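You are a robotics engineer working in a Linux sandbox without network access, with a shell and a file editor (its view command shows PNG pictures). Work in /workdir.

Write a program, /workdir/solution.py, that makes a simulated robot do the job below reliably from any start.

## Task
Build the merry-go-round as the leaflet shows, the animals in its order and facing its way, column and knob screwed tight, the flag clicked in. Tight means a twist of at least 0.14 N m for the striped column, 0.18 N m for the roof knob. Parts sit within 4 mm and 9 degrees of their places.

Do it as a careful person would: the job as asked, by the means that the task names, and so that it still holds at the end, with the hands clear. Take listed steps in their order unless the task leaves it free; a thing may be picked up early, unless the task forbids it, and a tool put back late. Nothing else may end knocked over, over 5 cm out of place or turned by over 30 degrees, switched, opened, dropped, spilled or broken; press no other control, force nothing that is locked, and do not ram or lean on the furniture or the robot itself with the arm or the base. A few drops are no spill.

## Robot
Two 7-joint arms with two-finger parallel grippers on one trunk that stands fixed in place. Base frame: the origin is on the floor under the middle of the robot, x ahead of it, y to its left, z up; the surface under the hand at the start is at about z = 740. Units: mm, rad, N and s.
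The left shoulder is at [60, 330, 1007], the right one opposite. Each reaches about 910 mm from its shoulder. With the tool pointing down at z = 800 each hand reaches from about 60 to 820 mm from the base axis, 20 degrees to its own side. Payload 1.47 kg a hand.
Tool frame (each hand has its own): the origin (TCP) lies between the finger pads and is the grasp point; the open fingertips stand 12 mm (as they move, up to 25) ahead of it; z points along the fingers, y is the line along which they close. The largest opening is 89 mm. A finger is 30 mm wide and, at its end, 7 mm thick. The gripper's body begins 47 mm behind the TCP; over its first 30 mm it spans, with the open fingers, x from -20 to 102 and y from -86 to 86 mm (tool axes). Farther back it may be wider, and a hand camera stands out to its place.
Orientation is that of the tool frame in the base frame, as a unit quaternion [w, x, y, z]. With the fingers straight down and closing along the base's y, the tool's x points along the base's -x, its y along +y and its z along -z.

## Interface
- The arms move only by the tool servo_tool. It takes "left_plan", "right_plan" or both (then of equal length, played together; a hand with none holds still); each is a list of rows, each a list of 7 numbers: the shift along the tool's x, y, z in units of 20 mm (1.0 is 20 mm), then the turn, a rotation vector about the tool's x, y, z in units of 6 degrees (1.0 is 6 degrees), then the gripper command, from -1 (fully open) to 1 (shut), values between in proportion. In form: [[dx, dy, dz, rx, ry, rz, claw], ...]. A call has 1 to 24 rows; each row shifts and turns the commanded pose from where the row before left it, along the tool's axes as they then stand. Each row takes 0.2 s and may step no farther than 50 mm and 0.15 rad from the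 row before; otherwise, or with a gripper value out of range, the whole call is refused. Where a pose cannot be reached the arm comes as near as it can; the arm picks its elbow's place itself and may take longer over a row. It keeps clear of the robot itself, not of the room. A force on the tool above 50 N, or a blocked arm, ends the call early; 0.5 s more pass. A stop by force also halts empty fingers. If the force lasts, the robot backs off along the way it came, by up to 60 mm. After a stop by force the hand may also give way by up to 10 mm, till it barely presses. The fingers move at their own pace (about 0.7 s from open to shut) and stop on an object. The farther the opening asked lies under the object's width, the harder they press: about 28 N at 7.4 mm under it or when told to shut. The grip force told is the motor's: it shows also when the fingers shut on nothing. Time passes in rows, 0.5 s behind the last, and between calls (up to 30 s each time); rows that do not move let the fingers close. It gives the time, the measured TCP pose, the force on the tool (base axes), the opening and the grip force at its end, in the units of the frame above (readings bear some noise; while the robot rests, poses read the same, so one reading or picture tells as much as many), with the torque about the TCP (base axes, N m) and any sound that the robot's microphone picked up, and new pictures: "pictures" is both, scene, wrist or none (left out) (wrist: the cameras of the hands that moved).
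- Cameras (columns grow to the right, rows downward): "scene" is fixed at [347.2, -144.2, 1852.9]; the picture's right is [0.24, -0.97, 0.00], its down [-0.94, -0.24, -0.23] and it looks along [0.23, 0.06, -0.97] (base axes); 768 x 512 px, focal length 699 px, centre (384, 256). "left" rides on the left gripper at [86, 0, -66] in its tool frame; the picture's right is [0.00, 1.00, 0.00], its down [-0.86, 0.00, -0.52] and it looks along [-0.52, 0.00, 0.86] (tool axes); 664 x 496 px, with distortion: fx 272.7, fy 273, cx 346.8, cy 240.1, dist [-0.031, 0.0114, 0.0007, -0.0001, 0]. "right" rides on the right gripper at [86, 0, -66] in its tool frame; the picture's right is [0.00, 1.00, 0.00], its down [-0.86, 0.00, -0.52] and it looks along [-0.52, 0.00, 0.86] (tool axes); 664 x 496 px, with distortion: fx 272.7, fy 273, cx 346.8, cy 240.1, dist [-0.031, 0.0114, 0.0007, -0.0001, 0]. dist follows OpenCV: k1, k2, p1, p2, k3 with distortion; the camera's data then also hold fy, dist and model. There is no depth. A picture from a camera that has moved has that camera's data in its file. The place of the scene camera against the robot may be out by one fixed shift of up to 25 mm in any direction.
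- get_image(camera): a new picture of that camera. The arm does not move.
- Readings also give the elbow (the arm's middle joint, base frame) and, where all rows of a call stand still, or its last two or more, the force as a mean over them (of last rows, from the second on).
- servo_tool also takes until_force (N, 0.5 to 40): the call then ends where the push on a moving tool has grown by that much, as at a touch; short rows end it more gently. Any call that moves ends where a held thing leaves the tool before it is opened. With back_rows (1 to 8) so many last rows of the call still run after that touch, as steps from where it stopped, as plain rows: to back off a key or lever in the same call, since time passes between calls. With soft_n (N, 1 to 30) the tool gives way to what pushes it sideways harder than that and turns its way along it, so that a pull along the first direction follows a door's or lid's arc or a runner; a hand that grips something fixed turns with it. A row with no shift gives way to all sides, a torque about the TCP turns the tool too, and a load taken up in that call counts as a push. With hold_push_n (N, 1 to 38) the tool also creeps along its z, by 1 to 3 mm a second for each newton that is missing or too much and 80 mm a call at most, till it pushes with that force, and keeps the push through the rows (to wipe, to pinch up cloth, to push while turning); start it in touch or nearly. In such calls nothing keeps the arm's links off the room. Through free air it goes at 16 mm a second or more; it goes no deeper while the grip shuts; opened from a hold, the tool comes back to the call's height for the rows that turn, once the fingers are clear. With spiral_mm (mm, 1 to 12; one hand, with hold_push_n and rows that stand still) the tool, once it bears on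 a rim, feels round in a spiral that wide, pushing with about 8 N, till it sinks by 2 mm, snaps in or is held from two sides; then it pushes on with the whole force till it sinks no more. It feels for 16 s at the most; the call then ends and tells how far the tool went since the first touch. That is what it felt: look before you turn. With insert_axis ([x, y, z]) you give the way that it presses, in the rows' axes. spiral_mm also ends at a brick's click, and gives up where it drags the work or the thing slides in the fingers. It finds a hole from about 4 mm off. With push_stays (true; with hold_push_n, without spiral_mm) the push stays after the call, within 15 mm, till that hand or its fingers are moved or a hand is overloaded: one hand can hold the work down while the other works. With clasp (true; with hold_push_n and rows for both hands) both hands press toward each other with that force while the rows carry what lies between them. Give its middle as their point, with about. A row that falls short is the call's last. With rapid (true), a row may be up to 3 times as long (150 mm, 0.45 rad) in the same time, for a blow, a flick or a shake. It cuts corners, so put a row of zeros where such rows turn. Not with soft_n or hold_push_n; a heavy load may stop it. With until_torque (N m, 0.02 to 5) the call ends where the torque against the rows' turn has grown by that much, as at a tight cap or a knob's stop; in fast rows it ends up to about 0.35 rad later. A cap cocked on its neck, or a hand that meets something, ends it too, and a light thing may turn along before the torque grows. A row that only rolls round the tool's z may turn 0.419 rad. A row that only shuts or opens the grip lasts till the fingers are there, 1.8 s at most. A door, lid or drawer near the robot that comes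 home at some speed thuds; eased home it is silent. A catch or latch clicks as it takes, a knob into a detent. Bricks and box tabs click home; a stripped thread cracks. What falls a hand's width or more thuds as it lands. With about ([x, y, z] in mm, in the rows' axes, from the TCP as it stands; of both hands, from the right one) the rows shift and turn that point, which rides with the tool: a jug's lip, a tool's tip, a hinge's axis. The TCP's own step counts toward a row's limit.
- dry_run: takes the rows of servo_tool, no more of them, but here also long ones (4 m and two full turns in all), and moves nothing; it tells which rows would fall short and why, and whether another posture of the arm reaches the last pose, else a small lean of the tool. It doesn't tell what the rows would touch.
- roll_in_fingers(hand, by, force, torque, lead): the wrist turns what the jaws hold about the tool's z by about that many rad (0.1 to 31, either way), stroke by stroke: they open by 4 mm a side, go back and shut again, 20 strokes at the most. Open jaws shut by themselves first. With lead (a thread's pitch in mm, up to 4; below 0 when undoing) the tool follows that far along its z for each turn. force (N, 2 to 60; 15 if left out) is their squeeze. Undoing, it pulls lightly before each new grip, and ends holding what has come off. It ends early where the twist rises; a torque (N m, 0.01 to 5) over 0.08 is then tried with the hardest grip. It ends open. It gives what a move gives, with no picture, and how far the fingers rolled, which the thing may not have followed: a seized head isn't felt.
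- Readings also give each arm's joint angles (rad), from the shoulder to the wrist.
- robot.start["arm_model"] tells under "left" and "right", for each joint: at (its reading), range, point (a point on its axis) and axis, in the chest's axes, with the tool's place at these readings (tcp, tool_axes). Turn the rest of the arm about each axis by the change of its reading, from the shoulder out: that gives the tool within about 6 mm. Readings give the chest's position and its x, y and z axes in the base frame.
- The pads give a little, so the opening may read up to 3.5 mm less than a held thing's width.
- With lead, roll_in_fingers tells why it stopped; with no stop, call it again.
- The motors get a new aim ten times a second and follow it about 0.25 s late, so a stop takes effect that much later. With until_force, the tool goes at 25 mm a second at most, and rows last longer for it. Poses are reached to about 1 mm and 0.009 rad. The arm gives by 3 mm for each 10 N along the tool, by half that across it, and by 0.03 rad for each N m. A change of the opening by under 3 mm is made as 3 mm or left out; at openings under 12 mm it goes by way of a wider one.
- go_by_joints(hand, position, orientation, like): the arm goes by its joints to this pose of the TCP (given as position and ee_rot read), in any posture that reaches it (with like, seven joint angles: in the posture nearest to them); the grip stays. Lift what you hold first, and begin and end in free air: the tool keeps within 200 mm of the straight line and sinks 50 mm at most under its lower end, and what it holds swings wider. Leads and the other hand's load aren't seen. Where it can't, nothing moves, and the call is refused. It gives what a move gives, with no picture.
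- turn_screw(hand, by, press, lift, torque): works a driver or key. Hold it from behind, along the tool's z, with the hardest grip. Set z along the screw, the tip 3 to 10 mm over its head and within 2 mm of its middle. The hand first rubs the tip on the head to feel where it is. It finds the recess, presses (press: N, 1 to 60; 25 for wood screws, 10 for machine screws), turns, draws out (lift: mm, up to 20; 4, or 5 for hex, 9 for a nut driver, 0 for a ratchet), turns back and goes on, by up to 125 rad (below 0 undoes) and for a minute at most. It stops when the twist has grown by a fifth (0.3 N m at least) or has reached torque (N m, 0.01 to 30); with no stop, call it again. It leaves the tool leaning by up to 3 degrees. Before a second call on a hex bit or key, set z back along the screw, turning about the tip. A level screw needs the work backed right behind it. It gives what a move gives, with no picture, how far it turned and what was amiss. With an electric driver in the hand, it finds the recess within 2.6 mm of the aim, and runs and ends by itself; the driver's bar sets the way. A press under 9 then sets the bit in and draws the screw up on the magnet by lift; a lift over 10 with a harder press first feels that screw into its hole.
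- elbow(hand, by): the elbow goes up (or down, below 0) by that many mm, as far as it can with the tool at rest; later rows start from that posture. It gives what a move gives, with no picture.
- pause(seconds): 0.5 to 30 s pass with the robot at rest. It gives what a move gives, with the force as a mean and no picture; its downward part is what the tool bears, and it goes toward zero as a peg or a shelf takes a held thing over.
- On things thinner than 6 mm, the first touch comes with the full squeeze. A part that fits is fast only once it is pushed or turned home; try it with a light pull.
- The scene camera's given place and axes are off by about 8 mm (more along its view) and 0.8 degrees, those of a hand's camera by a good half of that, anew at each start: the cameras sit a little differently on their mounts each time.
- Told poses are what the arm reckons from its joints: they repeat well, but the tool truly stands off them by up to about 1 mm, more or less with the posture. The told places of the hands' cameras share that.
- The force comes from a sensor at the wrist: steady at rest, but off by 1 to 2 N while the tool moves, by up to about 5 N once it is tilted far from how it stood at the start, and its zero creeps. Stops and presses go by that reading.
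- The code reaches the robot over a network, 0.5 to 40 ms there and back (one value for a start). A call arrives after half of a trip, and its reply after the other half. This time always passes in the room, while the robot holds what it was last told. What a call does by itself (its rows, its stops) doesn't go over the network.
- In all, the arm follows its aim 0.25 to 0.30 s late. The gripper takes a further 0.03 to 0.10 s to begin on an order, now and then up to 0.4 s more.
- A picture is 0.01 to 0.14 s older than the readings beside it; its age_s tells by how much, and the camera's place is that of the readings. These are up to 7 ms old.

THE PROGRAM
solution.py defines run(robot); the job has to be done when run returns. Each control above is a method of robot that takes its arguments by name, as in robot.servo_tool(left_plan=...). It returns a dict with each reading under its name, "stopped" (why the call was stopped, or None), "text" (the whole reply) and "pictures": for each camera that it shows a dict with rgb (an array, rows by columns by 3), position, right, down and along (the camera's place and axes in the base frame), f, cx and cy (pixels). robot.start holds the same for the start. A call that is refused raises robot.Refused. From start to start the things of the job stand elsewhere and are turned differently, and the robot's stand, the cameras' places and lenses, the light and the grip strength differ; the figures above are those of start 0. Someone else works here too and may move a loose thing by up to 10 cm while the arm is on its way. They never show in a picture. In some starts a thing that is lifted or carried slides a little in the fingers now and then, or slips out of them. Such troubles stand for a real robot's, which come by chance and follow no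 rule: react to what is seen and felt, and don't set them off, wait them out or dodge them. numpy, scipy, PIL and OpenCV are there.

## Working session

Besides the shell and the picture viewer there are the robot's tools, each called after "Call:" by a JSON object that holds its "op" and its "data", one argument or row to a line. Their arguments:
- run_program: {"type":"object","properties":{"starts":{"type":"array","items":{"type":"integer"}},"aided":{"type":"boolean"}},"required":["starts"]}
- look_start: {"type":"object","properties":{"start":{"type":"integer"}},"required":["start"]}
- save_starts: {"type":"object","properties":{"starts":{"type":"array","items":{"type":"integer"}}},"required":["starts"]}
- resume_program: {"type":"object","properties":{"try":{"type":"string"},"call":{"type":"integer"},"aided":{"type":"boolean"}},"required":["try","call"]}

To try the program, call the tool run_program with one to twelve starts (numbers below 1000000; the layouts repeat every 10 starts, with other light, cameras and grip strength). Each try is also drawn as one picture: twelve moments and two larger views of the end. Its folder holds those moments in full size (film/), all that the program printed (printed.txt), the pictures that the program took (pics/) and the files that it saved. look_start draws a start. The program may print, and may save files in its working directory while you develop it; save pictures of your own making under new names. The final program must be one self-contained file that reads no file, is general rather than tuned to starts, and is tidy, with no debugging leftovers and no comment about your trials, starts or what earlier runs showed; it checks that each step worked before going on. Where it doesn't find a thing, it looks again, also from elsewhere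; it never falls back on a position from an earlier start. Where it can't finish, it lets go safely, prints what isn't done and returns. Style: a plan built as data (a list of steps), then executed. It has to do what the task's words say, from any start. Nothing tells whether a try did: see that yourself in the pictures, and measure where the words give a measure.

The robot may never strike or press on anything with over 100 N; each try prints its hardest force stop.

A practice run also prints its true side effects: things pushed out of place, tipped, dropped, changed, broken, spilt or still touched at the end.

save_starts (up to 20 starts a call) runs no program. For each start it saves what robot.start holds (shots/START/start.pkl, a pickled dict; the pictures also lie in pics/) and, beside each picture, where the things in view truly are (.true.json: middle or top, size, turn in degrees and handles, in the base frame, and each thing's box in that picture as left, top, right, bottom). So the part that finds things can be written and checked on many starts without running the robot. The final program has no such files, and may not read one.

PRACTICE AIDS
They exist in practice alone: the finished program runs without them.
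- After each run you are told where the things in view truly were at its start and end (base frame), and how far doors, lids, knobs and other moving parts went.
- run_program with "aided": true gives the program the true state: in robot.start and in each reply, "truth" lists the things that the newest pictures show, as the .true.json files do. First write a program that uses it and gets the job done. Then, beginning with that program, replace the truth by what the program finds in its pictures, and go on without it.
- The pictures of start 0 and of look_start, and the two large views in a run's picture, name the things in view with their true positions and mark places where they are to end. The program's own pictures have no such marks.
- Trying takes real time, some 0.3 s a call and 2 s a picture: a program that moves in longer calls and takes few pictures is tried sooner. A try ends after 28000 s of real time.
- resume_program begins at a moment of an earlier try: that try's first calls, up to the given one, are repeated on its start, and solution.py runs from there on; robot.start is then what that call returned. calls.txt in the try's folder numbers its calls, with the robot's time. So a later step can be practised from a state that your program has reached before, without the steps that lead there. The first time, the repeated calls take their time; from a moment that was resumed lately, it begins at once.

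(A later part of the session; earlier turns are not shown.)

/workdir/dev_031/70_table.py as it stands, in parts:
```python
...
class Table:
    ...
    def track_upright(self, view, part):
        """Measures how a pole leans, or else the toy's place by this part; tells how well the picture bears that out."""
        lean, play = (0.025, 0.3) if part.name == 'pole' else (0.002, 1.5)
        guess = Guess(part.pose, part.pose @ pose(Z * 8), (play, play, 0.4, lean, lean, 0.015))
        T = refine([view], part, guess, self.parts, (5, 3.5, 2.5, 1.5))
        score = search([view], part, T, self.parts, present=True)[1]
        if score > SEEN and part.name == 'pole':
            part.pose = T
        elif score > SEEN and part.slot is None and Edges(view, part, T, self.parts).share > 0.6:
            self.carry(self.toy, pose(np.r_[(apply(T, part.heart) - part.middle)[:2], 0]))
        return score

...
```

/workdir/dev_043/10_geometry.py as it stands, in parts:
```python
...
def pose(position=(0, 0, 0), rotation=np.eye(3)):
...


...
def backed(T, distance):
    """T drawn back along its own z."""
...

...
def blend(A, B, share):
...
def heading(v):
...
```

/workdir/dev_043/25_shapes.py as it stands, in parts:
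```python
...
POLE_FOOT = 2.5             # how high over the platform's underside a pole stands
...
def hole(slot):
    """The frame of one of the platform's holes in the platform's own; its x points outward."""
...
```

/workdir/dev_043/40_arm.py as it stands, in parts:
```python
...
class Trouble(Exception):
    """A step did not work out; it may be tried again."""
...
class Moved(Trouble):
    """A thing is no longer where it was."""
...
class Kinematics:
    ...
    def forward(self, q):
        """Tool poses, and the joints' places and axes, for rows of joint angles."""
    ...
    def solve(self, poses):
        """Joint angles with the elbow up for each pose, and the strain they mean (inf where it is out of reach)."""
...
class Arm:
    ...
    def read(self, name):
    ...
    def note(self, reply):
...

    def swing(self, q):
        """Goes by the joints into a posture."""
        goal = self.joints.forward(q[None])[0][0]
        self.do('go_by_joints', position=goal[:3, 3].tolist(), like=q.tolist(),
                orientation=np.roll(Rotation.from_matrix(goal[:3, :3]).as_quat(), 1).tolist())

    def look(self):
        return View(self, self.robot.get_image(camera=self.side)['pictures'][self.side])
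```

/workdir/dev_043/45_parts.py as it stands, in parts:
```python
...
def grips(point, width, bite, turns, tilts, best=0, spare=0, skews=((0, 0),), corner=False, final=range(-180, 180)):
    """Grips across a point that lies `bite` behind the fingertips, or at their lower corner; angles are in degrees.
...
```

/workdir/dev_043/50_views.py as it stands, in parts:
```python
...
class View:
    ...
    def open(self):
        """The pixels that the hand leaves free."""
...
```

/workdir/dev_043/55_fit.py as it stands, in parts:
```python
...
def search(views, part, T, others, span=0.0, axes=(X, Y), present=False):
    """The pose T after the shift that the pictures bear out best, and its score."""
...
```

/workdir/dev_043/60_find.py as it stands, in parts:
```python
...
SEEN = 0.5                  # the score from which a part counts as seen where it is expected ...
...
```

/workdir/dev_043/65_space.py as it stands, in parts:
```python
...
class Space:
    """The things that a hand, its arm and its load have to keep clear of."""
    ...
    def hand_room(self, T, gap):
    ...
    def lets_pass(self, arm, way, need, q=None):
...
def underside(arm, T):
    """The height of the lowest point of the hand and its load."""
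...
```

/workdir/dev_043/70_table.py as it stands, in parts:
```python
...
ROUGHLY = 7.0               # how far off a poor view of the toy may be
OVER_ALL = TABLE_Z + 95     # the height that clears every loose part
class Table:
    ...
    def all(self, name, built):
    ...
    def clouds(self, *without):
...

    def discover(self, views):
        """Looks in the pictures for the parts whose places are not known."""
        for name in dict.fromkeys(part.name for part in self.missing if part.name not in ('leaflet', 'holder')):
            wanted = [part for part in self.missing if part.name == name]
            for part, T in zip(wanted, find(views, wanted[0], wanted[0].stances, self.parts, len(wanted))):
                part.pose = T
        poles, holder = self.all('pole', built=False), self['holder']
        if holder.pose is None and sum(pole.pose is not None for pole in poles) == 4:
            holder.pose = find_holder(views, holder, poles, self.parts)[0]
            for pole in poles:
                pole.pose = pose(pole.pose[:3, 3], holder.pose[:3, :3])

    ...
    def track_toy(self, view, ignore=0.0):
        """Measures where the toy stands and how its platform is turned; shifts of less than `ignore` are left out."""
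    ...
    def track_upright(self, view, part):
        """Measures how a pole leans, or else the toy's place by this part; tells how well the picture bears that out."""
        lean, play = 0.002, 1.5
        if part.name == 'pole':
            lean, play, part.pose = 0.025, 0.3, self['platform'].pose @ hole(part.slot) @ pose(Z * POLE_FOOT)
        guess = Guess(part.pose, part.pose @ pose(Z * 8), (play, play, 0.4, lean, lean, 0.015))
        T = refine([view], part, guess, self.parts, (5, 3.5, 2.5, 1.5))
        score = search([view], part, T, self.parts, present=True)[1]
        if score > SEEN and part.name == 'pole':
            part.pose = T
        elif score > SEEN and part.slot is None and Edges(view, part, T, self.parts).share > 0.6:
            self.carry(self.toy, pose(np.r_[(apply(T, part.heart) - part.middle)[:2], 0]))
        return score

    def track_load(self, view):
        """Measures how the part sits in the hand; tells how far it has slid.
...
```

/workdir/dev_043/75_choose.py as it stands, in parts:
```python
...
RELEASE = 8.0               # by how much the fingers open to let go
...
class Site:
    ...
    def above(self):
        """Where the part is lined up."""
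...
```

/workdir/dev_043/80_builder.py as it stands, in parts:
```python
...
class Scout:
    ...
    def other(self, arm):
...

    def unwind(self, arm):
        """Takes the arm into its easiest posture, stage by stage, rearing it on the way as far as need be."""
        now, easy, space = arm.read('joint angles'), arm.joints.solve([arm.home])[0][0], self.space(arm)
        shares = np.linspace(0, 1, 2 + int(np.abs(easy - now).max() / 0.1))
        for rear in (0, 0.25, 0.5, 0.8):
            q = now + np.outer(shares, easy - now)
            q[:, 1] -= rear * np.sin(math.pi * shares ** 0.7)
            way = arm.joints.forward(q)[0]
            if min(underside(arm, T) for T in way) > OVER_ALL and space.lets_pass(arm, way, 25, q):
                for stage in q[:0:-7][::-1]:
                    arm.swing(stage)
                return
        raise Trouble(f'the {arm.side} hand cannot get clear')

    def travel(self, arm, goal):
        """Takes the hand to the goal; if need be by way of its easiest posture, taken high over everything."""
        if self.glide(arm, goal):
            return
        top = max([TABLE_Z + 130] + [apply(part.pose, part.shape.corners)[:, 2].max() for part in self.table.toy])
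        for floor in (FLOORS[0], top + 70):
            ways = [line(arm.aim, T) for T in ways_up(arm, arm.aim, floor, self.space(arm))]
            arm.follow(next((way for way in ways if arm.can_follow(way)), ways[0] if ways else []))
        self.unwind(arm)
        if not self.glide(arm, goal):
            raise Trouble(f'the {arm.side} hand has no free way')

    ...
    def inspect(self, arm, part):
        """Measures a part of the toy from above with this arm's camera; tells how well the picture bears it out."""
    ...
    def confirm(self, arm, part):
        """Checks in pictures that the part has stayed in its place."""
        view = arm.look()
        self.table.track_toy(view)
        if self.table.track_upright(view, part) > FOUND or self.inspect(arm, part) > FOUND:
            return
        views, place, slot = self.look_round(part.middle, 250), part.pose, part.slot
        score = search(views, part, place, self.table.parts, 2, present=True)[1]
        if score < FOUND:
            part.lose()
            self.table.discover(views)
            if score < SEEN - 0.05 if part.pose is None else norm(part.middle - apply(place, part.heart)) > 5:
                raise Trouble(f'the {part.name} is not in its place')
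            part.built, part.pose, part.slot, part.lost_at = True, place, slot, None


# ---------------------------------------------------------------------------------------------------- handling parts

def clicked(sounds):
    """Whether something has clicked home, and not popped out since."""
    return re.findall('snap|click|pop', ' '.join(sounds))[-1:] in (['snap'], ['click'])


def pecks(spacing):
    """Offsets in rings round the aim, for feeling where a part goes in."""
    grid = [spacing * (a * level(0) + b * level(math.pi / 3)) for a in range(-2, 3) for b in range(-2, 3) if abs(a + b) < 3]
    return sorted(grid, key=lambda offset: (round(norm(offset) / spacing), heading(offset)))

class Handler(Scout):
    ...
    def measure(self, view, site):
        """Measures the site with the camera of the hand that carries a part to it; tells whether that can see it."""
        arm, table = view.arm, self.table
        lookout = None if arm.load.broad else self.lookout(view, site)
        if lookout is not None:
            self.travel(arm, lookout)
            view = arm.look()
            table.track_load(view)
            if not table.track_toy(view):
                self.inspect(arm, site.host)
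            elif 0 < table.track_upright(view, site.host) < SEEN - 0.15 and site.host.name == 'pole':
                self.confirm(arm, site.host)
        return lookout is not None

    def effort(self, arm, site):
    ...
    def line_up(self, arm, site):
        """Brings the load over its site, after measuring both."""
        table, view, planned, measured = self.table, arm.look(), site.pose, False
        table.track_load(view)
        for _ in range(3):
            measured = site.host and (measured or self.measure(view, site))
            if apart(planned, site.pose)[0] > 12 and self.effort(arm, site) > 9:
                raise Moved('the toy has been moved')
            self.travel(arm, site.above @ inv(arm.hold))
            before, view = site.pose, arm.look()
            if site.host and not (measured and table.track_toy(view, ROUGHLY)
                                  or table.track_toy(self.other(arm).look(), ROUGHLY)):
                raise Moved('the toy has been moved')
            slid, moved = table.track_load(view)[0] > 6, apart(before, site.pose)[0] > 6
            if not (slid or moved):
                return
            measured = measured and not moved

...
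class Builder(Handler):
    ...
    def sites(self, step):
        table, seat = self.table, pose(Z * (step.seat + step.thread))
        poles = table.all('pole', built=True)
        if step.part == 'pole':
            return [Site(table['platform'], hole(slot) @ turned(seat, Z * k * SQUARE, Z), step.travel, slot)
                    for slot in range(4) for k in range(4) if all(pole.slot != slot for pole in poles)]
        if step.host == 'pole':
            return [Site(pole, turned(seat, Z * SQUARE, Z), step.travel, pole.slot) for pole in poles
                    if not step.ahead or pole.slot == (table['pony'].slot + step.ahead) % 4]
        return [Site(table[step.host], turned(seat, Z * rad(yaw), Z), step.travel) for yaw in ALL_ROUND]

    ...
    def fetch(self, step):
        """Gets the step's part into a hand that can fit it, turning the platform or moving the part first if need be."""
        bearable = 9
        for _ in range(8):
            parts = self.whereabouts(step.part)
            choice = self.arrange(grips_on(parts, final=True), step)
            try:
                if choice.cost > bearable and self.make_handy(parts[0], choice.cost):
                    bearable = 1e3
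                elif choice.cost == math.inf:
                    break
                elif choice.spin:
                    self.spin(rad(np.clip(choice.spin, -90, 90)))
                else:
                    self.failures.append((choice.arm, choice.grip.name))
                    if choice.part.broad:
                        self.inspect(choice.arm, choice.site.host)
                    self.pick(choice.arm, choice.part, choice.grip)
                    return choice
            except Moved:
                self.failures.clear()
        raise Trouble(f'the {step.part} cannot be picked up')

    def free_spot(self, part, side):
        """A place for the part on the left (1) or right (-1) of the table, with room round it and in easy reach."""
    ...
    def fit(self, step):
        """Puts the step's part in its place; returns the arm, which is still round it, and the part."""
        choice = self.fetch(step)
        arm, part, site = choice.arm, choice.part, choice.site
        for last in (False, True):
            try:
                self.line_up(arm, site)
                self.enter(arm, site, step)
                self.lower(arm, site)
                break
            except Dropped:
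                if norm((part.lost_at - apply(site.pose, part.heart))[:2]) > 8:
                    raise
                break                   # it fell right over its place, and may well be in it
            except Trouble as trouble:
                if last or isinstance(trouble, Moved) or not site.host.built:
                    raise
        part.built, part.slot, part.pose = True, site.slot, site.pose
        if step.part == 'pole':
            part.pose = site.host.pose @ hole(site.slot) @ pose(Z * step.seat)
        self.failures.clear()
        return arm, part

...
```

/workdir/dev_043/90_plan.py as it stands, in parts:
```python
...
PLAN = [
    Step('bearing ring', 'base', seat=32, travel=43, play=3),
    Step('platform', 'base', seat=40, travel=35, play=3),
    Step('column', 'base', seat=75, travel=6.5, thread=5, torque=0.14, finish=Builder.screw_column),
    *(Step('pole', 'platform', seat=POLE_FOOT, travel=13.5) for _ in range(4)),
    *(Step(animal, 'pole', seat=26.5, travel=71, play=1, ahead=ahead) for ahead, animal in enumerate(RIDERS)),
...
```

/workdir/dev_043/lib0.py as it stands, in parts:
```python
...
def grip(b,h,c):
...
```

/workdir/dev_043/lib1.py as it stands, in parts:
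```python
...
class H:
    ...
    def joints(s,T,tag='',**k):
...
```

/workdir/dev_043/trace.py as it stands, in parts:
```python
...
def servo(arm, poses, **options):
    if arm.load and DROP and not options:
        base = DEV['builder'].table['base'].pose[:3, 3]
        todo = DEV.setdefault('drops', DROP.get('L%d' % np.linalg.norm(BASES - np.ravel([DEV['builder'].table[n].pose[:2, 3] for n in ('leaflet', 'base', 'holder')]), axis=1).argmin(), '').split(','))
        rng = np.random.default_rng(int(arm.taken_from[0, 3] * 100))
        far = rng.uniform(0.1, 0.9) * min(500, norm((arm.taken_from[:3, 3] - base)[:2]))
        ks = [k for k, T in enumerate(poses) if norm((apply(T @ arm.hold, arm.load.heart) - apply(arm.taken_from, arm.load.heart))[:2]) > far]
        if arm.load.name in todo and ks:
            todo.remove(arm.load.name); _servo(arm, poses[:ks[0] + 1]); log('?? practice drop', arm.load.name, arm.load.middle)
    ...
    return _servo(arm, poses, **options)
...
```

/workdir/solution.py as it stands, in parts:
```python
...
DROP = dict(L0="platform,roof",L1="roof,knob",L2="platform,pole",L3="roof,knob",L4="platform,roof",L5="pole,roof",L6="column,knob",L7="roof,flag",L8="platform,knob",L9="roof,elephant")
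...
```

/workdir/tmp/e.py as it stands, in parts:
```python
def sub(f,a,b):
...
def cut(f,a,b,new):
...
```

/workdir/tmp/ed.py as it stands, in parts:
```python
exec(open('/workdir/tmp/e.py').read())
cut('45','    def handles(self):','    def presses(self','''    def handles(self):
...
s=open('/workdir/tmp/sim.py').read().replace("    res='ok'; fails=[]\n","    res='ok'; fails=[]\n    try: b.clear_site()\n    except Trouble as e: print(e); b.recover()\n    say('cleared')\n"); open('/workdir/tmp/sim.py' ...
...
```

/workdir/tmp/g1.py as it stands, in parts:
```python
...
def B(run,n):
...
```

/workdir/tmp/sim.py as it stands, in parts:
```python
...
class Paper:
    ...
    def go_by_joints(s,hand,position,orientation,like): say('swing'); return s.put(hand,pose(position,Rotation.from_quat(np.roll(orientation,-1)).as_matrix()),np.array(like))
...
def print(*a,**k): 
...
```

```bash
cd /workdir && awk '/== step 7/{f=1} /== step 8/{f=0} f' runs/043_start100/log.txt | grep -v 'elbow\|dry' | cut -c1-170 | tail -14; cat > tmp/n3.py <<'EOF'
exec(open('/workdir/tmp/k4.py').read().rsplit("if __name",1)[0])
b=B('043_start100',414); step=PLAN[8]
for p in b.table.toy: print(p.name,p.slot,p.pose[:3,3].round(1),np.degrees(heading(p.pose[:,0])).round(1),p.pose[:3,2].round(3))
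site=b.sites(step)[0]; part=b.table['elephant']; sp=Space(b.table.clouds(part))
for g in [g for g in part.kind.grips if g.final][:72]:
    first,last=site.above@g.tool,site.pose@g.tool
    poses = [last, backed(last, 20), backed(last, 45), *(blend(last, first, share) for share in (0.3, 0.6, 1))]
    r=[round(sp.hand_room(T,g.width+RELEASE),1) for T in poses]
    if min(r)>2: print(g.name,r)
EOF
OMP_NUM_THREADS=1 python3 tmp/n3.py
```

```text
 371  track_load v371 -> (0.51,0.01) pony off [-1.3 -1.2 -0.6] yaw 0 tilt 0/0.3
 371  lookout v371 site(pole,1) -> [530  66 911]z[ 6 -2 -8]x[ 8 -3  6] 
 374  track_load v374 -> (0.86,0.00) pony off [-1.1 -0.5  0.1] yaw -0 tilt 0/0.3
 374  track_toy v374 -> True platform off [-1.7  0.   0.1] yaw -0 tilt 0/0.1
 374  track_upright v374 pole -> 0.75 pole off [-1.2 -0.3 -0.6] yaw -0 tilt 0/0.3
 378  track_toy v378 7.00 -> True platform off [-1.7  0.   0.1] yaw -0 tilt 0/0.1
 378  track_load v378 -> (0.42,0.00) pony off [-1.1 -0.7  0.5] yaw -0 tilt 0/0.1
 378 enter L site(pole,1) pony
 382  sink L site(pole,1) 63 -> True h 60.7 F [-0.3  0.1 -0.6]
 382 lower L site(pole,1)
 384  sink L site(pole,1) 0.50 -> True h -0.2 F [-0.2  0.4  2.3]
 386 confirm L pony
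 387  track_toy v387 -> True platform off [-1.3 -0.2  0.1] yaw -0 tilt 0/0.1
 387  track_upright v387 pony -> 0.74 pony off [-2.1 -0.4 -0.4] yaw -0 tilt 0/0.3
base None [550.7 -40.1 740. ] 1.7 [ 0.001 -0.     1.   ]
platform None [550.7 -40.2 780. ] -18.1 [ 0.001 -0.     1.   ]
column None [550.8 -40.2 815. ] -58.3 [ 0.001 -0.     1.   ]
bearing ring None [550.7 -40.2 772. ] 41.7 [ 0.001 -0.     1.   ]
pony 1 [571.4  22.5 809.1] 161.8 [-0.004  0.     1.   ]
pole 2 [488.1 -19.7 782.8] 161.9 [0.011 0.024 1.   ]
pole 1 [571.5  22.5 782.6] 71.8 [-0.004  0.     1.   ]
pole 3 [ 530.3 -102.8  782.6] -108.0 [0.007 0.004 1.   ]
pole 0 [613.5 -60.6 782.8] -18.2 [-0.008 -0.028  1.   ]
(20, 0, 36, 0, 0) [np.float64(3.8), np.float64(5.3), np.float64(12.8), np.float64(8.0), np.float64(12.9), np.float64(21.2)]
(20, 0, 36, 0, 14) [np.float64(3.8), np.float64(5.3), np.float64(12.8), np.float64(8.0), np.float64(12.9), np.float64(21.2)]
(20, 0, 36, 0, -14) [np.float64(3.8), np.float64(5.3), np.float64(12.8), np.float64(8.0), np.float64(12.9), np.float64(21.2)]
(20, 0, 36, 22, 0) [np.float64(3.8), np.float64(5.3), np.float64(12.8), np.float64(8.0), np.float64(12.9), np.float64(21.2)]
(20, 0, 36, 22, 14) [np.float64(3.8), np.float64(5.3), np.float64(12.8), np.float64(8.0), np.float64(12.9), np.float64(21.2)]
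(20, 0, 36, 22, -14) [np.float64(3.8), np.float64(5.3), np.float64(12.8), np.float64(8.0), np.float64(12.9), np.float64(21.2)]
(20, 0, 36, -22, 0) [np.float64(3.8), np.float64(5.3), np.float64(12.8), np.float64(8.0), np.float64(12.9), np.float64(21.2)]
(20, 0, 36, -22, 14) [np.float64(3.8), np.float64(5.3), np.float64(12.8), np.float64(8.0), np.float64(12.9), np.float64(21.2)]
(20, 0, 36, -22, -14) [np.float64(3.8), np.float64(5.3), np.float64(12.8), np.float64(8.0), np.float64(12.9), np.float64(21.2)]
(20, 180, 36, 0, 0) [np.float64(4.2), np.float64(11.4), np.float64(14.3), np.float64(5.7), np.float64(12.9), np.float64(18.5)]
(20, 180, 36, 0, 14) [np.float64(4.2), np.float64(11.4), np.float64(14.3), np.float64(5.7), np.float64(12.9), np.float64(18.5)]
(20, 180, 36, 0, -14) [np.float64(4.2), np.float64(11.4), np.float64(14.3), np.float64(5.7), np.float64(12.9), np.float64(18.5)]
(20, 180, 36, 22, 0) [np.float64(4.2), np.float64(11.4), np.float64(14.3), np.float64(5.7), np.float64(12.9), np.float64(18.5)]
(20, 180, 36, 22, 14) [np.float64(4.2), np.float64(11.4), np.float64(14.3), np.float64(5.7), np.float64(12.9), np.float64(18.5)]
(20, 180, 36, 22, -14) [np.float64(4.2), np.float64(11.4), np.float64(14.3), np.float64(5.7), np.float64(12.9), np.float64(18.5)]
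(20, 180, 36, -22, 0) [np.float64(4.2), np.float64(11.4), np.float64(14.3), np.float64(5.7), np.float64(12.9), np.float64(18.5)]
(20, 180, 36, -22, 14) [np.float64(4.2), np.float64(11.4), np.float64(14.3), np.float64(5.7), np.float64(12.9), np.float64(18.5)]
(20, 180, 36, -22, -14) [np.float64(4.2), np.float64(11.4), np.float64(14.3), np.float64(5.7), np.float64(12.9), np.float64(18.5)]
```

```bash
cd /workdir && sed -n 1,135p dev/45_parts.py; cat dev/30_gripper.py
```

```text
# ---------------------------------------------------------------------------------------------------- parts

ROUND, SQUARE, ONE_WAY = 0.0, math.pi / 2, 2 * math.pi


@dataclass(eq=False)
class Grip:
    """A way to take a part, in the part's own frame."""
    name: tuple
    tool: np.ndarray            # the hand's pose once the fingers have shut
    pick: np.ndarray            # its pose before: shutting may swivel the part square to the pads
    point: np.ndarray           # the middle between the pads
    width: float
    opening: float
    spare: float                # how much higher the part may be taken
    cost: float
    final: bool                 # good for fitting the part, not only for moving it

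    def over_table(self, T):
        """This grip on a part at the pose T, raised till the fingers clear the table; None if too little is left."""
        short = max(0.0, *(TABLE_Z + 1.4 - lowest(T @ self.pick, gap).min() for gap in (self.width, self.opening)))
        if short > self.spare:
            return None
        tool, pick = (shifted(hand, T[2, :3] * short) for hand in (self.tool, self.pick))
        return replace(self, tool=tool, pick=pick, cost=self.cost + short / max(self.spare, 1))


def grips(point, width, bite, turns, tilts, best=0, spare=0, skews=((0, 0),), corner=False, final=range(-180, 180)):
    """Grips across a point that lies `bite` behind the fingertips, or at their lower corner; angles are in degrees.

    The camera's side is turned about the part's z by each of the turns, and the hand is tilted that way by each of the
    tilts.  Skews (yaw, roll) are what the hand may be out of square by as it shuts.
    """
    found, point = [], np.array(point, float)
    for turn, tilt, (yaw, roll) in itertools.product(turns, tilts, skews):
        R = hand_rotation(rad(turn), rad(tilt), rad(turn))
        aside, lean = (-11 * np.sign(tilt), rad(abs(tilt))) if corner else (0, 0)
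        tool = pose(point - R @ (aside, 0, fingertip(width) - (bite - 4.5 * math.sin(lean)) / math.cos(lean)), R)
        pick = turned(tool, Z * rad(yaw) + level(rad(turn)) * rad(roll), point)
        skew = abs(yaw) + abs(roll)
        found.append(Grip((width, turn, tilt, yaw, roll), tool, pick, point, width, width + 14 + 0.6 * skew, spare,
                          min(((tilt - best) / 25) ** 2, 3) + skew / 15, tilt in final))
    return found


@dataclass
class Kind:
    colours: tuple              # the first one marks it out
    period: float               # the turn about its z after which it looks the same
    rests: list                 # its own directions that point up as it is laid out ...
    falls: list = ()            # ... and those that may after a fall
    grips: list = ()
    lift: float = 0.0           # how high it stands over the table as it is laid out
    core: float = 0.0           # the radius of its shaft, which is not of its colours


ALL_ROUND, FOUR_SIDES = range(0, 360, 20), range(0, 360, 90)
UPSIDE_DOWN = unit((1e-3, 0, -1))


def edge_stances(outline):
    """The directions that point up when a flat figure stands on its edge in any other way than on its feet."""
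    moments, hull = cv2.moments(np.float32(outline)), cv2.convexHull(np.float32(outline))[:, 0]
    centre = np.array([moments['m10'], moments['m01']]) / moments['m00']
    feet = [a + unit(b - a) * ((centre - a) @ unit(b - a)) for a, b in zip(hull, np.roll(hull, 1, 0))
            if 4 < (centre - a) @ unit(b - a) < norm(b - a) - 4]
    return [unit((x, 0, z)) for x, z in centre - feet if abs(x) > 1]


def animal_kind(name, colour):
    """An animal is fitted with the fingers on its flanks, and turned over with them on its chest and tail."""
    skews = list(itertools.product((0, 22, -22), (0, 14, -14)))
    body = [x for x, z in OUTLINES[name] if z < 39]
    middle, length = (min(body) + max(body)) / 2, round(np.ptp(body))
    return Kind((colour,), ONE_WAY, [Z], [Y, -Y, *edge_stances(OUTLINES[name])],
                grips((0, 0, 30), 20, 7, (0, 180), (-25, 0, 18, 36), 36, 3, skews)
                + grips((0, 0, 30), 20, 7, (0, 180), (-50, 50, -90, 90, -125, 125), 50, 3, final=())
                + [replace(grip, opening=FULL_GAP) for height, bite, tilts, spare in
                   ((15.5, 0, (57,), 0.6), (22, 6, (90, -90), 0), (22, 1, (-123, 147), 5))
                   for grip in grips((middle, 0, height), length, bite, (90, 270), tilts, spare=spare, final=())])


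def upright_grips(height, width, bite, tilts=(0, 12, 24, -14), **options):
    return grips((0, 0, height), width, bite, ALL_ROUND, tilts, spare=1, corner=True, **options)


def rim_grips():
    """Grips over and under the roof's rim, to turn it over. The hand comes in steeply, and the roof tips as it shuts."""
    point, found = np.array([85.0, 0.0, 6.0]), []
    for facing in (90, 270):
        tool = backed(pose(point, hand_rotation(rad(facing), rad(98), math.pi)), fingertip(12) - 11)
        found.append(Grip(('rim', facing), tool, turned(tool, Y * rad(24), point), point, 12, 38, 3, 0, False))
    return found


KINDS = {
    'base': Kind(('blue',), ROUND, [Z], core=9.5),
    'bearing ring': Kind(('white',), ROUND, [Z], [], upright_grips(5, 48, 3.2)),
    'platform': Kind(('yellow',), SQUARE, [Z], [], upright_grips(26, 42, 7.5)),
    'column': Kind(('teal', 'white', 'green'), ROUND, [X], [Z],
                   grips((0, 0, 60), 32, 8, range(0, 360, 10), (60, 75, 90, 105, 120, -60, -90, -120), 84, 5), core=4.2),
    'pole': Kind(('yellow',), SQUARE, [Z], [unit((1, 0, -0.05))],
                 grips((0, 0, 99), 10, 12, FOUR_SIDES, (-25, -12, 0, 12, 25, 40, 55, 70, 90), -5)
                 + grips((0, 0, 96), 10, 3, FOUR_SIDES, (60, 75, 91), spare=7.5), lift=8),
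    'pony': animal_kind('pony', 'white'),
    'elephant': animal_kind('elephant', 'blue'),
    'rabbit': animal_kind('rabbit', 'pink'),
    'lion': animal_kind('lion', 'orange'),
    'roof': Kind(('red', 'white'), ROUND, [Z], [unit((0.37, 0, 1)), UPSIDE_DOWN], upright_grips(41, 36, 7) + rim_grips()),
    'crown ring': Kind(('green',), ROUND, [Z], [], upright_grips(5, 42, 3.2)),
    'knob': Kind(('yellow',), ROUND, [Z], [X, UPSIDE_DOWN, unit((5.1, 0, -3.9))],
                 upright_grips(12, 29, 8, (0, 15, 30, -15), final=(0,))
                 + grips((0, 0, 17.5), 29, 4, (180,), (57,), final=()) + grips((0, 0, 10.5), 29, 0, (0,), (-33,), final=())
                 + grips((0, 0, 10), 29, 6, (0, 180), (90, -90), final=())
                 + grips((0, 0, 9), 29, 2, (180,), (147,), spare=2, final=())
                 + grips((0, 0, 9), 29, 2, (0,), (-123,), spare=2, final=())),
    'flag': Kind(('purple',), ONE_WAY, [unit((-0.21, 1, 0)), unit((-0.21, -1, 0))], [],
                 grips((0, 0, 27), 16, 5, (66, 78, 90, 270, 282, 294), (78, 90, 102), 90, 3)
                 + grips((0, 0, 27), 16, 5, (90, 102, 114, 246, 258, 270), (-78, -90, -102), -90, 3, final=()), core=3.2),
    'holder': Kind(('wood',), math.pi, [Z]),
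    'leaflet': Kind(('white',), ONE_WAY, [Z]),
}


class Part:
    """A thing on the table: what it is, and where it was last seen."""

    def __init__(self, name, shape=None):
        self.name, self.shape, self.kind = name, shape or SHAPES[name], KINDS[name]
        self.plain = np.hypot(*self.shape.points[:, :2].T) < self.kind.core
        coloured = self.shape.points[~self.plain]
        self.heart, self.extents = (coloured.min(0) + coloured.max(0)) / 2, np.sort(np.ptp(coloured, axis=0))
        self.broad = self.shape.radius > 90     # in a hand, it blocks the view of that hand's camera
        self.pose = None
        self.lost_at = None     # the spot of the table over which it was lost; till it is examined, it may lie any way
# ---------------------------------------------------------------------------------------------------- the gripper

FULL_GAP = 88.9


def fingertip(gap):
    """How far the fingertips stand ahead of the TCP: they swing on links of 55 mm."""
    return math.sqrt(55.0 ** 2 - (gap / 2 - 8.9) ** 2) - 30.2


def hand_boxes(gap):
    """Boxes (lowest and highest corner, tool frame) round the hand; the first two are the finger pads."""
    y, tip = gap / 2, fingertip(gap)
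    finger = [(15.5, y, y + 7, tip - 40, tip), (9, y + 4, y + 13, tip - 40, tip - 5),
              (14, y, y + 17, tip - 58, tip - 37), (12, y + 10, y + 34, tip - 68, tip - 46),
              (8, 20, 52 + 0.39 * gap, -100, tip - 56), (14, min(y + 3, 14), y + 10, -70, tip - 56)]
    boxes = [((-x, min(s * y0, s * y1), z0), (x, max(s * y0, s * y1), z1))
             for x, y0, y1, z0, z1 in finger for s in (1, -1)]
    return np.array(boxes + [((-21, -47, -80), (28, 47, -47)), ((-34, -54, -160), (38, 54, -74)),
                             ((-58, -22, -130), (-30, 22, -84)), ((68, -16, -96), (104, 16, -54)),
                             ((30, -8, -160), (100, 8, -84)), ((-48, -48, -300), (48, 48, -150))], float)


def lowest(T, gap):
    """The height of the lowest corner of each of the hand's boxes."""
    boxes = hand_boxes(gap)
    return T[2, 3] + np.minimum(boxes[:, 0] * T[2, :3], boxes[:, 1] * T[2, :3]).sum(1)


def box_corners(box):
    return np.array(list(itertools.product(*box.T)))


def box_distances(boxes, points):
    """Distance of the nearest point (they are columns) from each box, below 0 inside."""
    outside = np.abs(points - boxes.mean(1)[..., None]) - np.ptp(boxes, axis=1)[..., None] / 2
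    return (np.linalg.norm(np.maximum(outside, 0), axis=1) + np.minimum(outside.max(1), 0)).min(1, initial=math.inf)
```

```bash
cd /workdir && cat > tmp/n4.py <<'EOF'
exec(open('/workdir/tmp/k4.py').read().rsplit("if __name",1)[0])
b=B('043_start100',414); t=b.table
for p in t.all('pole',True): p.pose=t['platform'].pose@hole(p.slot)@pose(Z*POLE_FOOT)
pony=t['pony']; pony.built=False; keep=pony.pose; pony.pose=None
for step in PLAN[7:11]:
    part=t[step.part]; site=[s for s in b.sites(step) if step.ahead or s.slot==1][0]; sp=Space(t.clouds(part))
    for turn in (0,180):
        print(step.part,turn,[(tilt,round(float(min(sp.hand_room(T,g.width+RELEASE) for T in [last, backed(last, 20), backed(last, 45), *(blend(last, site.above@g.tool, share) for share in (0.15,0.3,0.45, 0.6,0.8, 1))])),1)) for tilt in range(26,52,3) for g in grips((0,0,30),20,7,(turn,),(tilt,)) for last in [site.pose@g.tool]])
    part.pose,part.built,part.slot=site.pose,True,site.slot
EOF
OMP_NUM_THREADS=1 python3 tmp/n4.py
```

```text
pony 0 [(26, -0.4), (29, 1.4), (32, 3.8), (35, 5.9), (38, 5.8), (41, 1.6), (44, -1.9), (47, -1.9), (50, -1.9)]
pony 180 [(26, -0.3), (29, 1.5), (32, 3.7), (35, 5.8), (38, 5.8), (41, 1.6), (44, -1.2), (47, -1.9), (50, -1.9)]
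elephant 0 [(26, -0.4), (29, 1.4), (32, 3.8), (35, 5.9), (38, 3.1), (41, 1.0), (44, -1.9), (47, -1.9), (50, -2.9)]
elephant 180 [(26, -0.3), (29, 1.5), (32, 3.7), (35, 5.8), (38, 5.8), (41, 1.6), (44, -1.2), (47, -1.9), (50, -1.9)]
rabbit 0 [(26, -0.3), (29, 1.4), (32, 3.8), (35, 5.9), (38, 5.8), (41, 1.6), (44, -1.9), (47, -1.9), (50, -3.1)]
rabbit 180 [(26, -0.3), (29, 1.5), (32, 3.7), (35, 5.8), (38, 5.8), (41, 1.6), (44, -1.2), (47, -1.9), (50, -1.9)]
lion 0 [(26, -0.4), (29, 1.4), (32, 3.8), (35, 5.9), (38, 5.8), (41, 1.6), (44, -1.9), (47, -1.9), (50, -1.9)]
lion 180 [(26, -0.3), (29, 1.5), (32, 3.7), (35, 5.8), (38, 5.8), (41, 1.6), (44, -1.2), (47, -1.9), (50, -1.9)]
```

```bash
cd /workdir; awk '/== step 11/{f=1} /== step 12/{f=0} f' runs/043_start105/log.txt | grep -v 'elbow\|dry' | cut -c1-190 | head -120
```

```text
 708 == step 11 roof t=1479.4 cpu=405 pics=147
 708 arrange [72] roof -> 0.6 R (36, 0, 0, 0, 0) site(column,None) spin 0 
 708 inspect R column
 714  track_toy v714 -> True platform off [-1.2 -1.1  0.5] yaw 0 tilt 0/0.2
 714  track_upright v714 column -> 0.89 column off [-1.5 -0.8  0.7] yaw 0 tilt 0/0.2
 714 pick R roof (36, 0, 0, 0, 0)
 720  relocate v720 roof -> True roof off [-1.  -0.1 -0.4] yaw 0 tilt 0/0.1
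 722  relocate v722 roof -> True roof off [-1.2 -0.4 -0.2] yaw -0 tilt 0/0.1
 726  servo r [ 597.4 -286.9  823.6] F [-0.7 -0.8 -0.7] gap 0.7 stopped in row 6 (right hand): the held thing left the tool
 726  !! Dropped the roof slipped out of the fingers
 726 recover
 726 seek roof
 726  look_round [ 597.4 -286.8  740. ] 300
 739  discover [3] -> None ([], [('roof off [-0.7  0.2 -0.3] yaw 0 tilt 0/0.0', array([ 597., -285.,  763.]))])
 739  look_round [ 597.3 -284.8  762.7] 268.60
 750  discover [3] -> None ([], [('roof off [-0.7  0.2 -0.2] yaw 0 tilt 0/0.0', array([ 597., -285.,  763.]))])
 750  track_toy v742 7.00 -> True platform off [-1.7 -1.4  0.5] yaw 0 tilt 0/0.2
 750 arrange [72] roof -> 0.6 R (36, 40, 0, 0, 0) site(column,None) spin 0 
 750 inspect R column
 753  track_toy v753 -> True platform off [-1.2 -0.9  0.5] yaw 0 tilt 0/0.2
 753  track_upright v753 column -> 0.89 column off [-1.6 -0.7  0.7] yaw 0 tilt 0/0.2
 753 pick R roof (36, 40, 0, 0, 0)
 758  relocate v758 roof -> True roof off [-0.8  0.1 -0.4] yaw -0 tilt 0/0.0
 760  relocate v760 roof -> True roof off [-0.5 -0.4 -0.2] yaw -0 tilt 0/0.1
 764 line_up R site(column,None)
 765  track_load v765 -> (0.28,0.01) roof off [-0.5 -0.6 -0. ] yaw -0 tilt 0/0.1
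 768  ?? practice drop roof [ 591.6 -103.8 1033.5]
 770  servo r [ 593.6 -101.6 1068.7] F [-0.7 -1.2 -1.1] gap 47.3 heard: thud
 771  travel failed R [ 594 -102 1068]z[ -1   0 -10]x[ 9  4 -1] [ 588  -32 1051]z[  0   0 -10]x[10  3  0] [ 0.1  0.6  0.5  1.  -0.3  1.7  0.1] the roof slipped out of the fingers
 771  !! Dropped the roof slipped out of the fingers
 771 recover
 771 seek roof
 771  look_round [ 590.7 -102.9  740. ] 300
 782  discover [3] -> None ([], [('', array([ 607., -444.,  762.]))])
 782  look_round [ 607.3 -443.5  762.5] 268.60
 793  discover [3] -> None ([], [('', array([ 608., -444.,  763.]))])
 793  track_toy v785 7.00 -> False 
 793  track_toy v788 7.00 -> False 
 793  track_toy v793 7.00 -> False 
 793 arrange [0] roof -> inf None None None spin 0 
 793 make_handy roof inf
 793  relay roof [  0   0 740]z[ 0  0 10]x[10  0  0] inf
 793  relay roof [ 608 -443  785]z[  0   0 -10]x[-5 -9  0] inf [  0   0 740]z[ 0  0 10]x[10  0  0]
 793  relay roof [  0   0 773]z[-3  0  9]x[9 0 3] inf [  0   0 740]z[ 0  0 10]x[10  0  0]
 793   pick R roof ('rim', 270)
 799    relocate v799 roof -> True 
 801    relocate v801 roof -> True 
 805   set_down R site(None,None)
 805    line_up R site(None,None)
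 806     ?? SLID roof [  1.3 -13.    2.4] down is [0.  0.9 0.5] tilt 166
 806     track_load v806 -> (3.04,0.00) roof off [ -4.5  -4.6 -11.5] yaw 0 tilt 166/156.7
 808     servo r [ 523.3 -479.1  907.8] F [-2.1  0.6 -2.8] gap 0.0 stopped in row 12 (right hand): the held thing left the tool
 808     travel failed R [ 523 -479  908]z[-1  8 -6]x[ 9 -2 -3] [ 308 -186  836]z[ 7 -7 -2]x[7 7 0] [-0.8  0.6  0.3  1.6  0.5  1.6 -0.3] the roof slipped out of the fingers
 808     !! Dropped the roof slipped out of the fingers
 808 recover
 808 seek roof
 808  look_round [ 512.5 -402.6  740. ] 300
 821  discover [3] -> None ([], [('roof off [-1.6 -0.2 -0.3] yaw 0 tilt 180/180.0', array([ 538., -415.,  763.]))])
 821  look_round [ 538.4 -415.2  762.7] 268.60
 834  discover [3] -> None ([], [('roof off [-1.6 -0.3 -0.2] yaw -0 tilt 180/179.9', array([ 538., -415.,  763.]))])
 834  track_toy v824 7.00 -> False platform off [-1.7 -2.4  0.5] yaw -1 tilt 0/0.2
 834  track_toy v829 7.00 -> False platform off [-1.7 -2.4  0.5] yaw -1 tilt 0/0.2
 834  track_toy v834 7.00 -> False platform off [-1.7 -2.4  0.5] yaw -1 tilt 0/0.2
 834 arrange [0] roof -> inf None None None spin 0 
 834 make_handy roof inf
 834  relay roof [  0   0 740]z[ 0  0 10]x[10  0  0] inf
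 834  relay roof [ 538 -415  785]z[  0   0 -10]x[  0 -10   0] inf [  0   0 740]z[ 0  0 10]x[10  0  0]
 834  relay roof [  0   0 773]z[-3  0  9]x[9 0 3] inf [  0   0 740]z[ 0  0 10]x[10  0  0]
 834   pick R roof ('rim', 90)
 840    relocate v840 roof -> True roof off [-0.3  0.1  0.5] yaw -0 tilt 180/179.9
 842    relocate v842 roof -> True roof off [-0.3  0.5  0.4] yaw 0 tilt 180/179.9
 846   set_down R site(None,None)
 846    line_up R site(None,None)
 847     ?? SLID roof [ 0.7 12.3  1.5] down is [ 0.  -0.9  0.5] tilt 166
 847     track_load v847 -> (1.08,0.03) roof off [ 0.7 -7.3 -9. ] yaw 0 tilt 166/156.9
 855     ?? SLID roof [57.6 -2.7 -9.9] down is [-0.   1.   0.2] tilt 25
 855     track_load v855 -> (15.27,0.01) roof off [-49.3  -1.7   8.5] yaw 0 tilt 25/20.5
 858     track_load v858 -> (2.93,0.01) roof off [-47.5  -3.8   9.2] yaw 0 tilt 25/20.4
 859    lower R site(None,None)
 860     sink R site(None,None) 0.50 -> True h -0.7 F [-2.1  0.8 -3.5]
 862 seek roof
 862  look_round [ 380. -260.  740.] 300
 877  discover [3] -> None ([], [('roof off [-1.1 -0.7 -0.2] yaw 0 tilt 0/0.1', array([ 426., -277.,  763.]))])
 877  look_round [ 425.9 -276.7  762.8] 268.60
 890  discover [3] -> None ([], [('roof off [-1.1 -0.5  0.1] yaw 0 tilt 0/0.0', array([ 426., -277.,  763.]))])
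 890  track_toy v881 7.00 -> False platform off [-1.7 -2.4  0.5] yaw -1 tilt 0/0.2
 890  track_toy v887 7.00 -> True platform off [-1.7 -2.4  0.5] yaw -1 tilt 0/0.2
 890 arrange [72] roof -> 0.8 R (36, 340, 0, 0, 0) site(column,None) spin 0 
 890 inspect R column
 893  track_toy v893 -> True platform off [-1.4 -0.5  0.5] yaw -1 tilt 0/0.2
 893  track_upright v893 column -> 0.86 column off [-1.9 -0.6  0.7] yaw 0 tilt 0/0.2
 893 pick R roof (36, 340, 0, 0, 0)
 898  relocate v898 roof -> True roof off [-1.2 -0.7 -0. ] yaw 0 tilt 0/0.1
 900  relocate v900 roof -> True roof off [-1.2 -0.7 -0.1] yaw 0 tilt 0/0.1
 904 line_up R site(column,None)
 905  track_load v905 -> (0.67,0.00) roof off [-1.7 -0.3 -0.7] yaw -0 tilt 0/0.2
 909  ?? SLID roof [-0.5  0.6  2.9] down is [-0.  0.  1.] tilt 0
 910  track_toy v910 7.00 -> True platform off [-2.1 -1.2  0.5] yaw -1 tilt 0/0.2
 910  track_load v909 -> (2.65,0.00) roof off [-0.7 -0.5 -0.5] yaw -0 tilt 0/0.4
 910 enter R site(column,None) roof
 914  sink R site(column,None) 55 -> True h 52.3 F [-1.5  0.1 -2.8]
 914 lower R site(column,None)
 916   servo r [588.4 -31.  965.3] F [-1.7  0.7 -3. ] gap 35.5 stopped in row 8 (right hand): touch
 916  sink R site(column,None) 0.50 -> True h -0.8 F [-1.7  0.7 -3. ]
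 917 servo r [588.5 -31.  965.3] F [-0.9 -0.4 -1. ] gap 43.2 
 918 confirm R roof
 919  track_toy v919 -> True platform off [-1.3 -1.8  0.5] yaw -1 tilt 0/0.2
 919  track_upright v919 roof -> 0.86 roof off [-1.1 -1.2 -0.1] yaw -0 tilt 0/0.2
```

```bash
cd /workdir && OMP_NUM_THREADS=1 python3 tmp/w.py 043_start105 753 893 887 782
```

```text
(no output)
```

View /workdir/tmp/a.png

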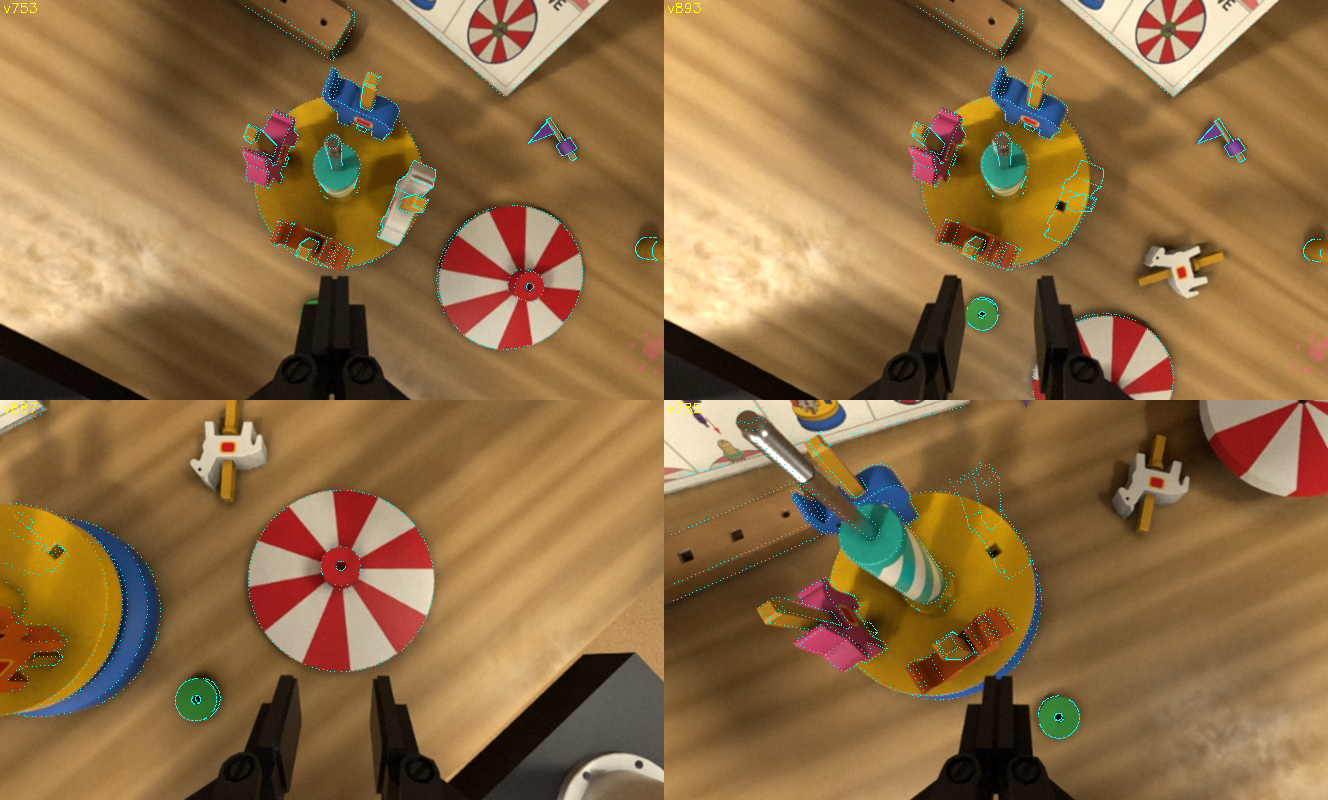

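```bash
cd /workdir && cat tmp/e.py; cat > tmp/ed1.py <<'EOF'
exec(open('/workdir/tmp/e.py').read())
sub('80','''        if lookout is not None:
            self.travel(arm, lookout)
            view = arm.look()
            table.track_load(view)
            if not table.track_toy(view):
                self.inspect(arm, site.host)
            elif 0 < table.track_upright(view, site.host) < SEEN - 0.15 and site.host.name == 'pole':
                self.confirm(arm, site.host)
        return lookout is not None
''','''        if lookout is None:
            table.track_toy(self.other(arm).look(), ROUGHLY)
            return False
        self.travel(arm, lookout)
        view = arm.look()
        table.track_load(view)
        if not table.track_toy(view):
            self.inspect(arm, site.host)
        elif 0 < table.track_upright(view, site.host) < SEEN - 0.15 and site.host.name == 'pole':
            self.confirm(arm, site.host)
        return True
''')
sub('80','''        """Measures the site with the camera of the hand that carries a part to it; tells whether that can see it."""''',
'''        """Measures the site with the camera of the hand that carries a part to it, and tells so; or else the other."""''')
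sub('80','''            if site.host and not (measured and table.track_toy(view, ROUGHLY)
                                  or table.track_toy(self.other(arm).look(), ROUGHLY)):
                raise Moved('the toy has been moved')
''','''            if site.host and not (measured and table.track_toy(view, ROUGHLY)):
                table.track_toy(self.other(arm).look(), ROUGHLY)
''')
sub('70','''    def discover(self, views):''','''    def straighten(self, pole):
        """Takes a pole of the toy to stand upright; it has some play in its hole."""
        pole.pose = self['platform'].pose @ hole(pole.slot) @ pose(Z * POLE_FOOT)

    def discover(self, views):''')
sub('70','''        lean, play = 0.002, 1.5
        if part.name == 'pole':
            lean, play, part.pose = 0.025, 0.3, self['platform'].pose @ hole(part.slot) @ pose(Z * POLE_FOOT)
''','''        lean, play = (0.025, 0.3) if part.name == 'pole' else (0.002, 1.5)
        if part.name == 'pole':
            self.straighten(part)
''')
sub('80','''        part.built, part.slot, part.pose = True, site.slot, site.pose
        if step.part == 'pole':
            part.pose = site.host.pose @ hole(site.slot) @ pose(Z * step.seat)
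''','''        if step.host == 'pole':
            self.table.straighten(site.host)
        part.built, part.slot, part.pose = True, site.slot, site.pose
''')
sub('80','''        poles = table.all('pole', built=True)
        if step.part == 'pole':
''','''        poles = table.all('pole', built=True)
        for pole in poles:
            table.straighten(pole)
        if step.part == 'pole':
''')
sub('80','''            except Moved:
                self.failures.clear()
        raise''','''            except Moved:
                if any(arm.load for arm in self.arms):
                    raise
                self.failures.clear()
        raise''')
sub('80','''                    self.failures.append((choice.arm, choice.grip.name))
                    if choice.part.broad:
                        self.inspect(choice.arm, choice.site.host)
''','''                    if choice.part.broad:
                        self.inspect(choice.arm, choice.site.host)
                        self.confirm_animals(choice.arm)
                    self.failures.append((choice.arm, choice.grip.name))
''')
sub('80','''            part.built, part.pose, part.slot, part.lost_at = True, place, slot, None
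''','''            part.built, part.pose, part.slot, part.lost_at = True, place, slot, None

    def confirm_animals(self, arm):
        """Checks, before the roof hides them, that none of them has come off, with or without its pole."""
        table, view = self.table, arm.look()
        for pole, animal in itertools.product(table.all('pole', built=True), table.riders):
            if animal is not pole and animal.slot == pole.slot:
                if search([view], animal, animal.pose, table.parts, 4, present=True)[1] < SEEN:
                    try:
                        self.confirm(arm, animal)
                    except Trouble:
                        self.confirm(arm, pole)
                        raise
''')
cut('80','    def unwind(self, arm):','    def travel(self, arm, goal):','''    def unwind(self, arm):
        """Takes the arm into its easiest posture, stage by stage, rearing it on the way as far as need be."""
        easy, space = arm.joints.solve([arm.home])[0][0], self.space(arm)
        for rear in (0, 0.25, 0.5, 0.8):
            now = arm.read('joint angles')
            shares = np.linspace(0, 1, 2 + int(np.abs(easy - now).max() / 0.1))
            q = now + np.outer(shares, easy - now)
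            q[:, 1] -= rear * np.sin(math.pi * shares ** 0.7)
            way = arm.joints.forward(q)[0]
            if min(underside(arm, T) for T in way) > OVER_ALL and space.lets_pass(arm, way, 25, q):
                for stage in q[-7:0:-6][::-1]:
                    arm.swing(stage)
                if arm.swing(easy):
                    return
        raise Trouble(f'the {arm.side} hand cannot get clear')

''')
cut('40','    def swing(self, q):','    def look(self):','''    def swing(self, q):
        """Goes by the joints into a posture; tells whether it could."""
        goal = self.joints.forward(q[None])[0][0]
        turn = np.roll(Rotation.from_matrix(goal[:3, :3]).as_quat(), 1)
        try:
            self.note(self.robot.go_by_joints(hand=self.side, position=goal[:3, 3].tolist(), orientation=turn.tolist(),
                                              like=q.tolist()))
        except self.robot.Refused:
            return False
        return True

''')
sub('trace','''    if arm.load and DROP and not options:''','''    if arm.load and DROP and not options and arm.taken_from is not None:''')
EOF
python3 tmp/ed1.py; grep -n 'def travel\|def look(' dev/80_builder.py dev/40_arm.py; cat dev/b.sh
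```

```text
def sub(f,a,b):
    import glob
    p=glob.glob('/workdir/dev/'+f+'*')[0]; s=open(p).read(); assert s.count(a)>=1,(f,a); open(p,'w').write(s.replace(a,b))
def cut(f,a,b,new):
    import glob
    p=glob.glob('/workdir/dev/'+f+'*')[0]; s=open(p).read(); i=s.index(a); j=s.index(b,i+1) if b else len(s); open(p,'w').write(s[:i]+new+s[j:])
dev/80_builder.py:53:    def travel(self, arm, goal):
dev/40_arm.py:198:    def look(self):
#!/bin/bash
# b.sh            final build;  b.sh dev [STOP] [runs/NNN_startS/stateK.pkl]   build with the trace
cd /workdir; cat dev/[0-9][0-9]_*.py > solution.py
if [ "$1" = dev ]; then
  cat dev/trace.py >> solution.py; echo "STOP = ${2:-99}" >> solution.py; echo "DROP = dict($DROP)" >> solution.py
  python3 -c "
import sys,pickle
b=open(sys.argv[1],'rb').read() if sys.argv[1] else None
print('RESUME =',repr(b))
if b: print('resume at call',pickle.loads(b)['n'],file=sys.stderr)" "$3" >> solution.py
fi
python3 -c "import ast;ast.parse(open('/workdir/solution.py').read())"; wc -l solution.py
```

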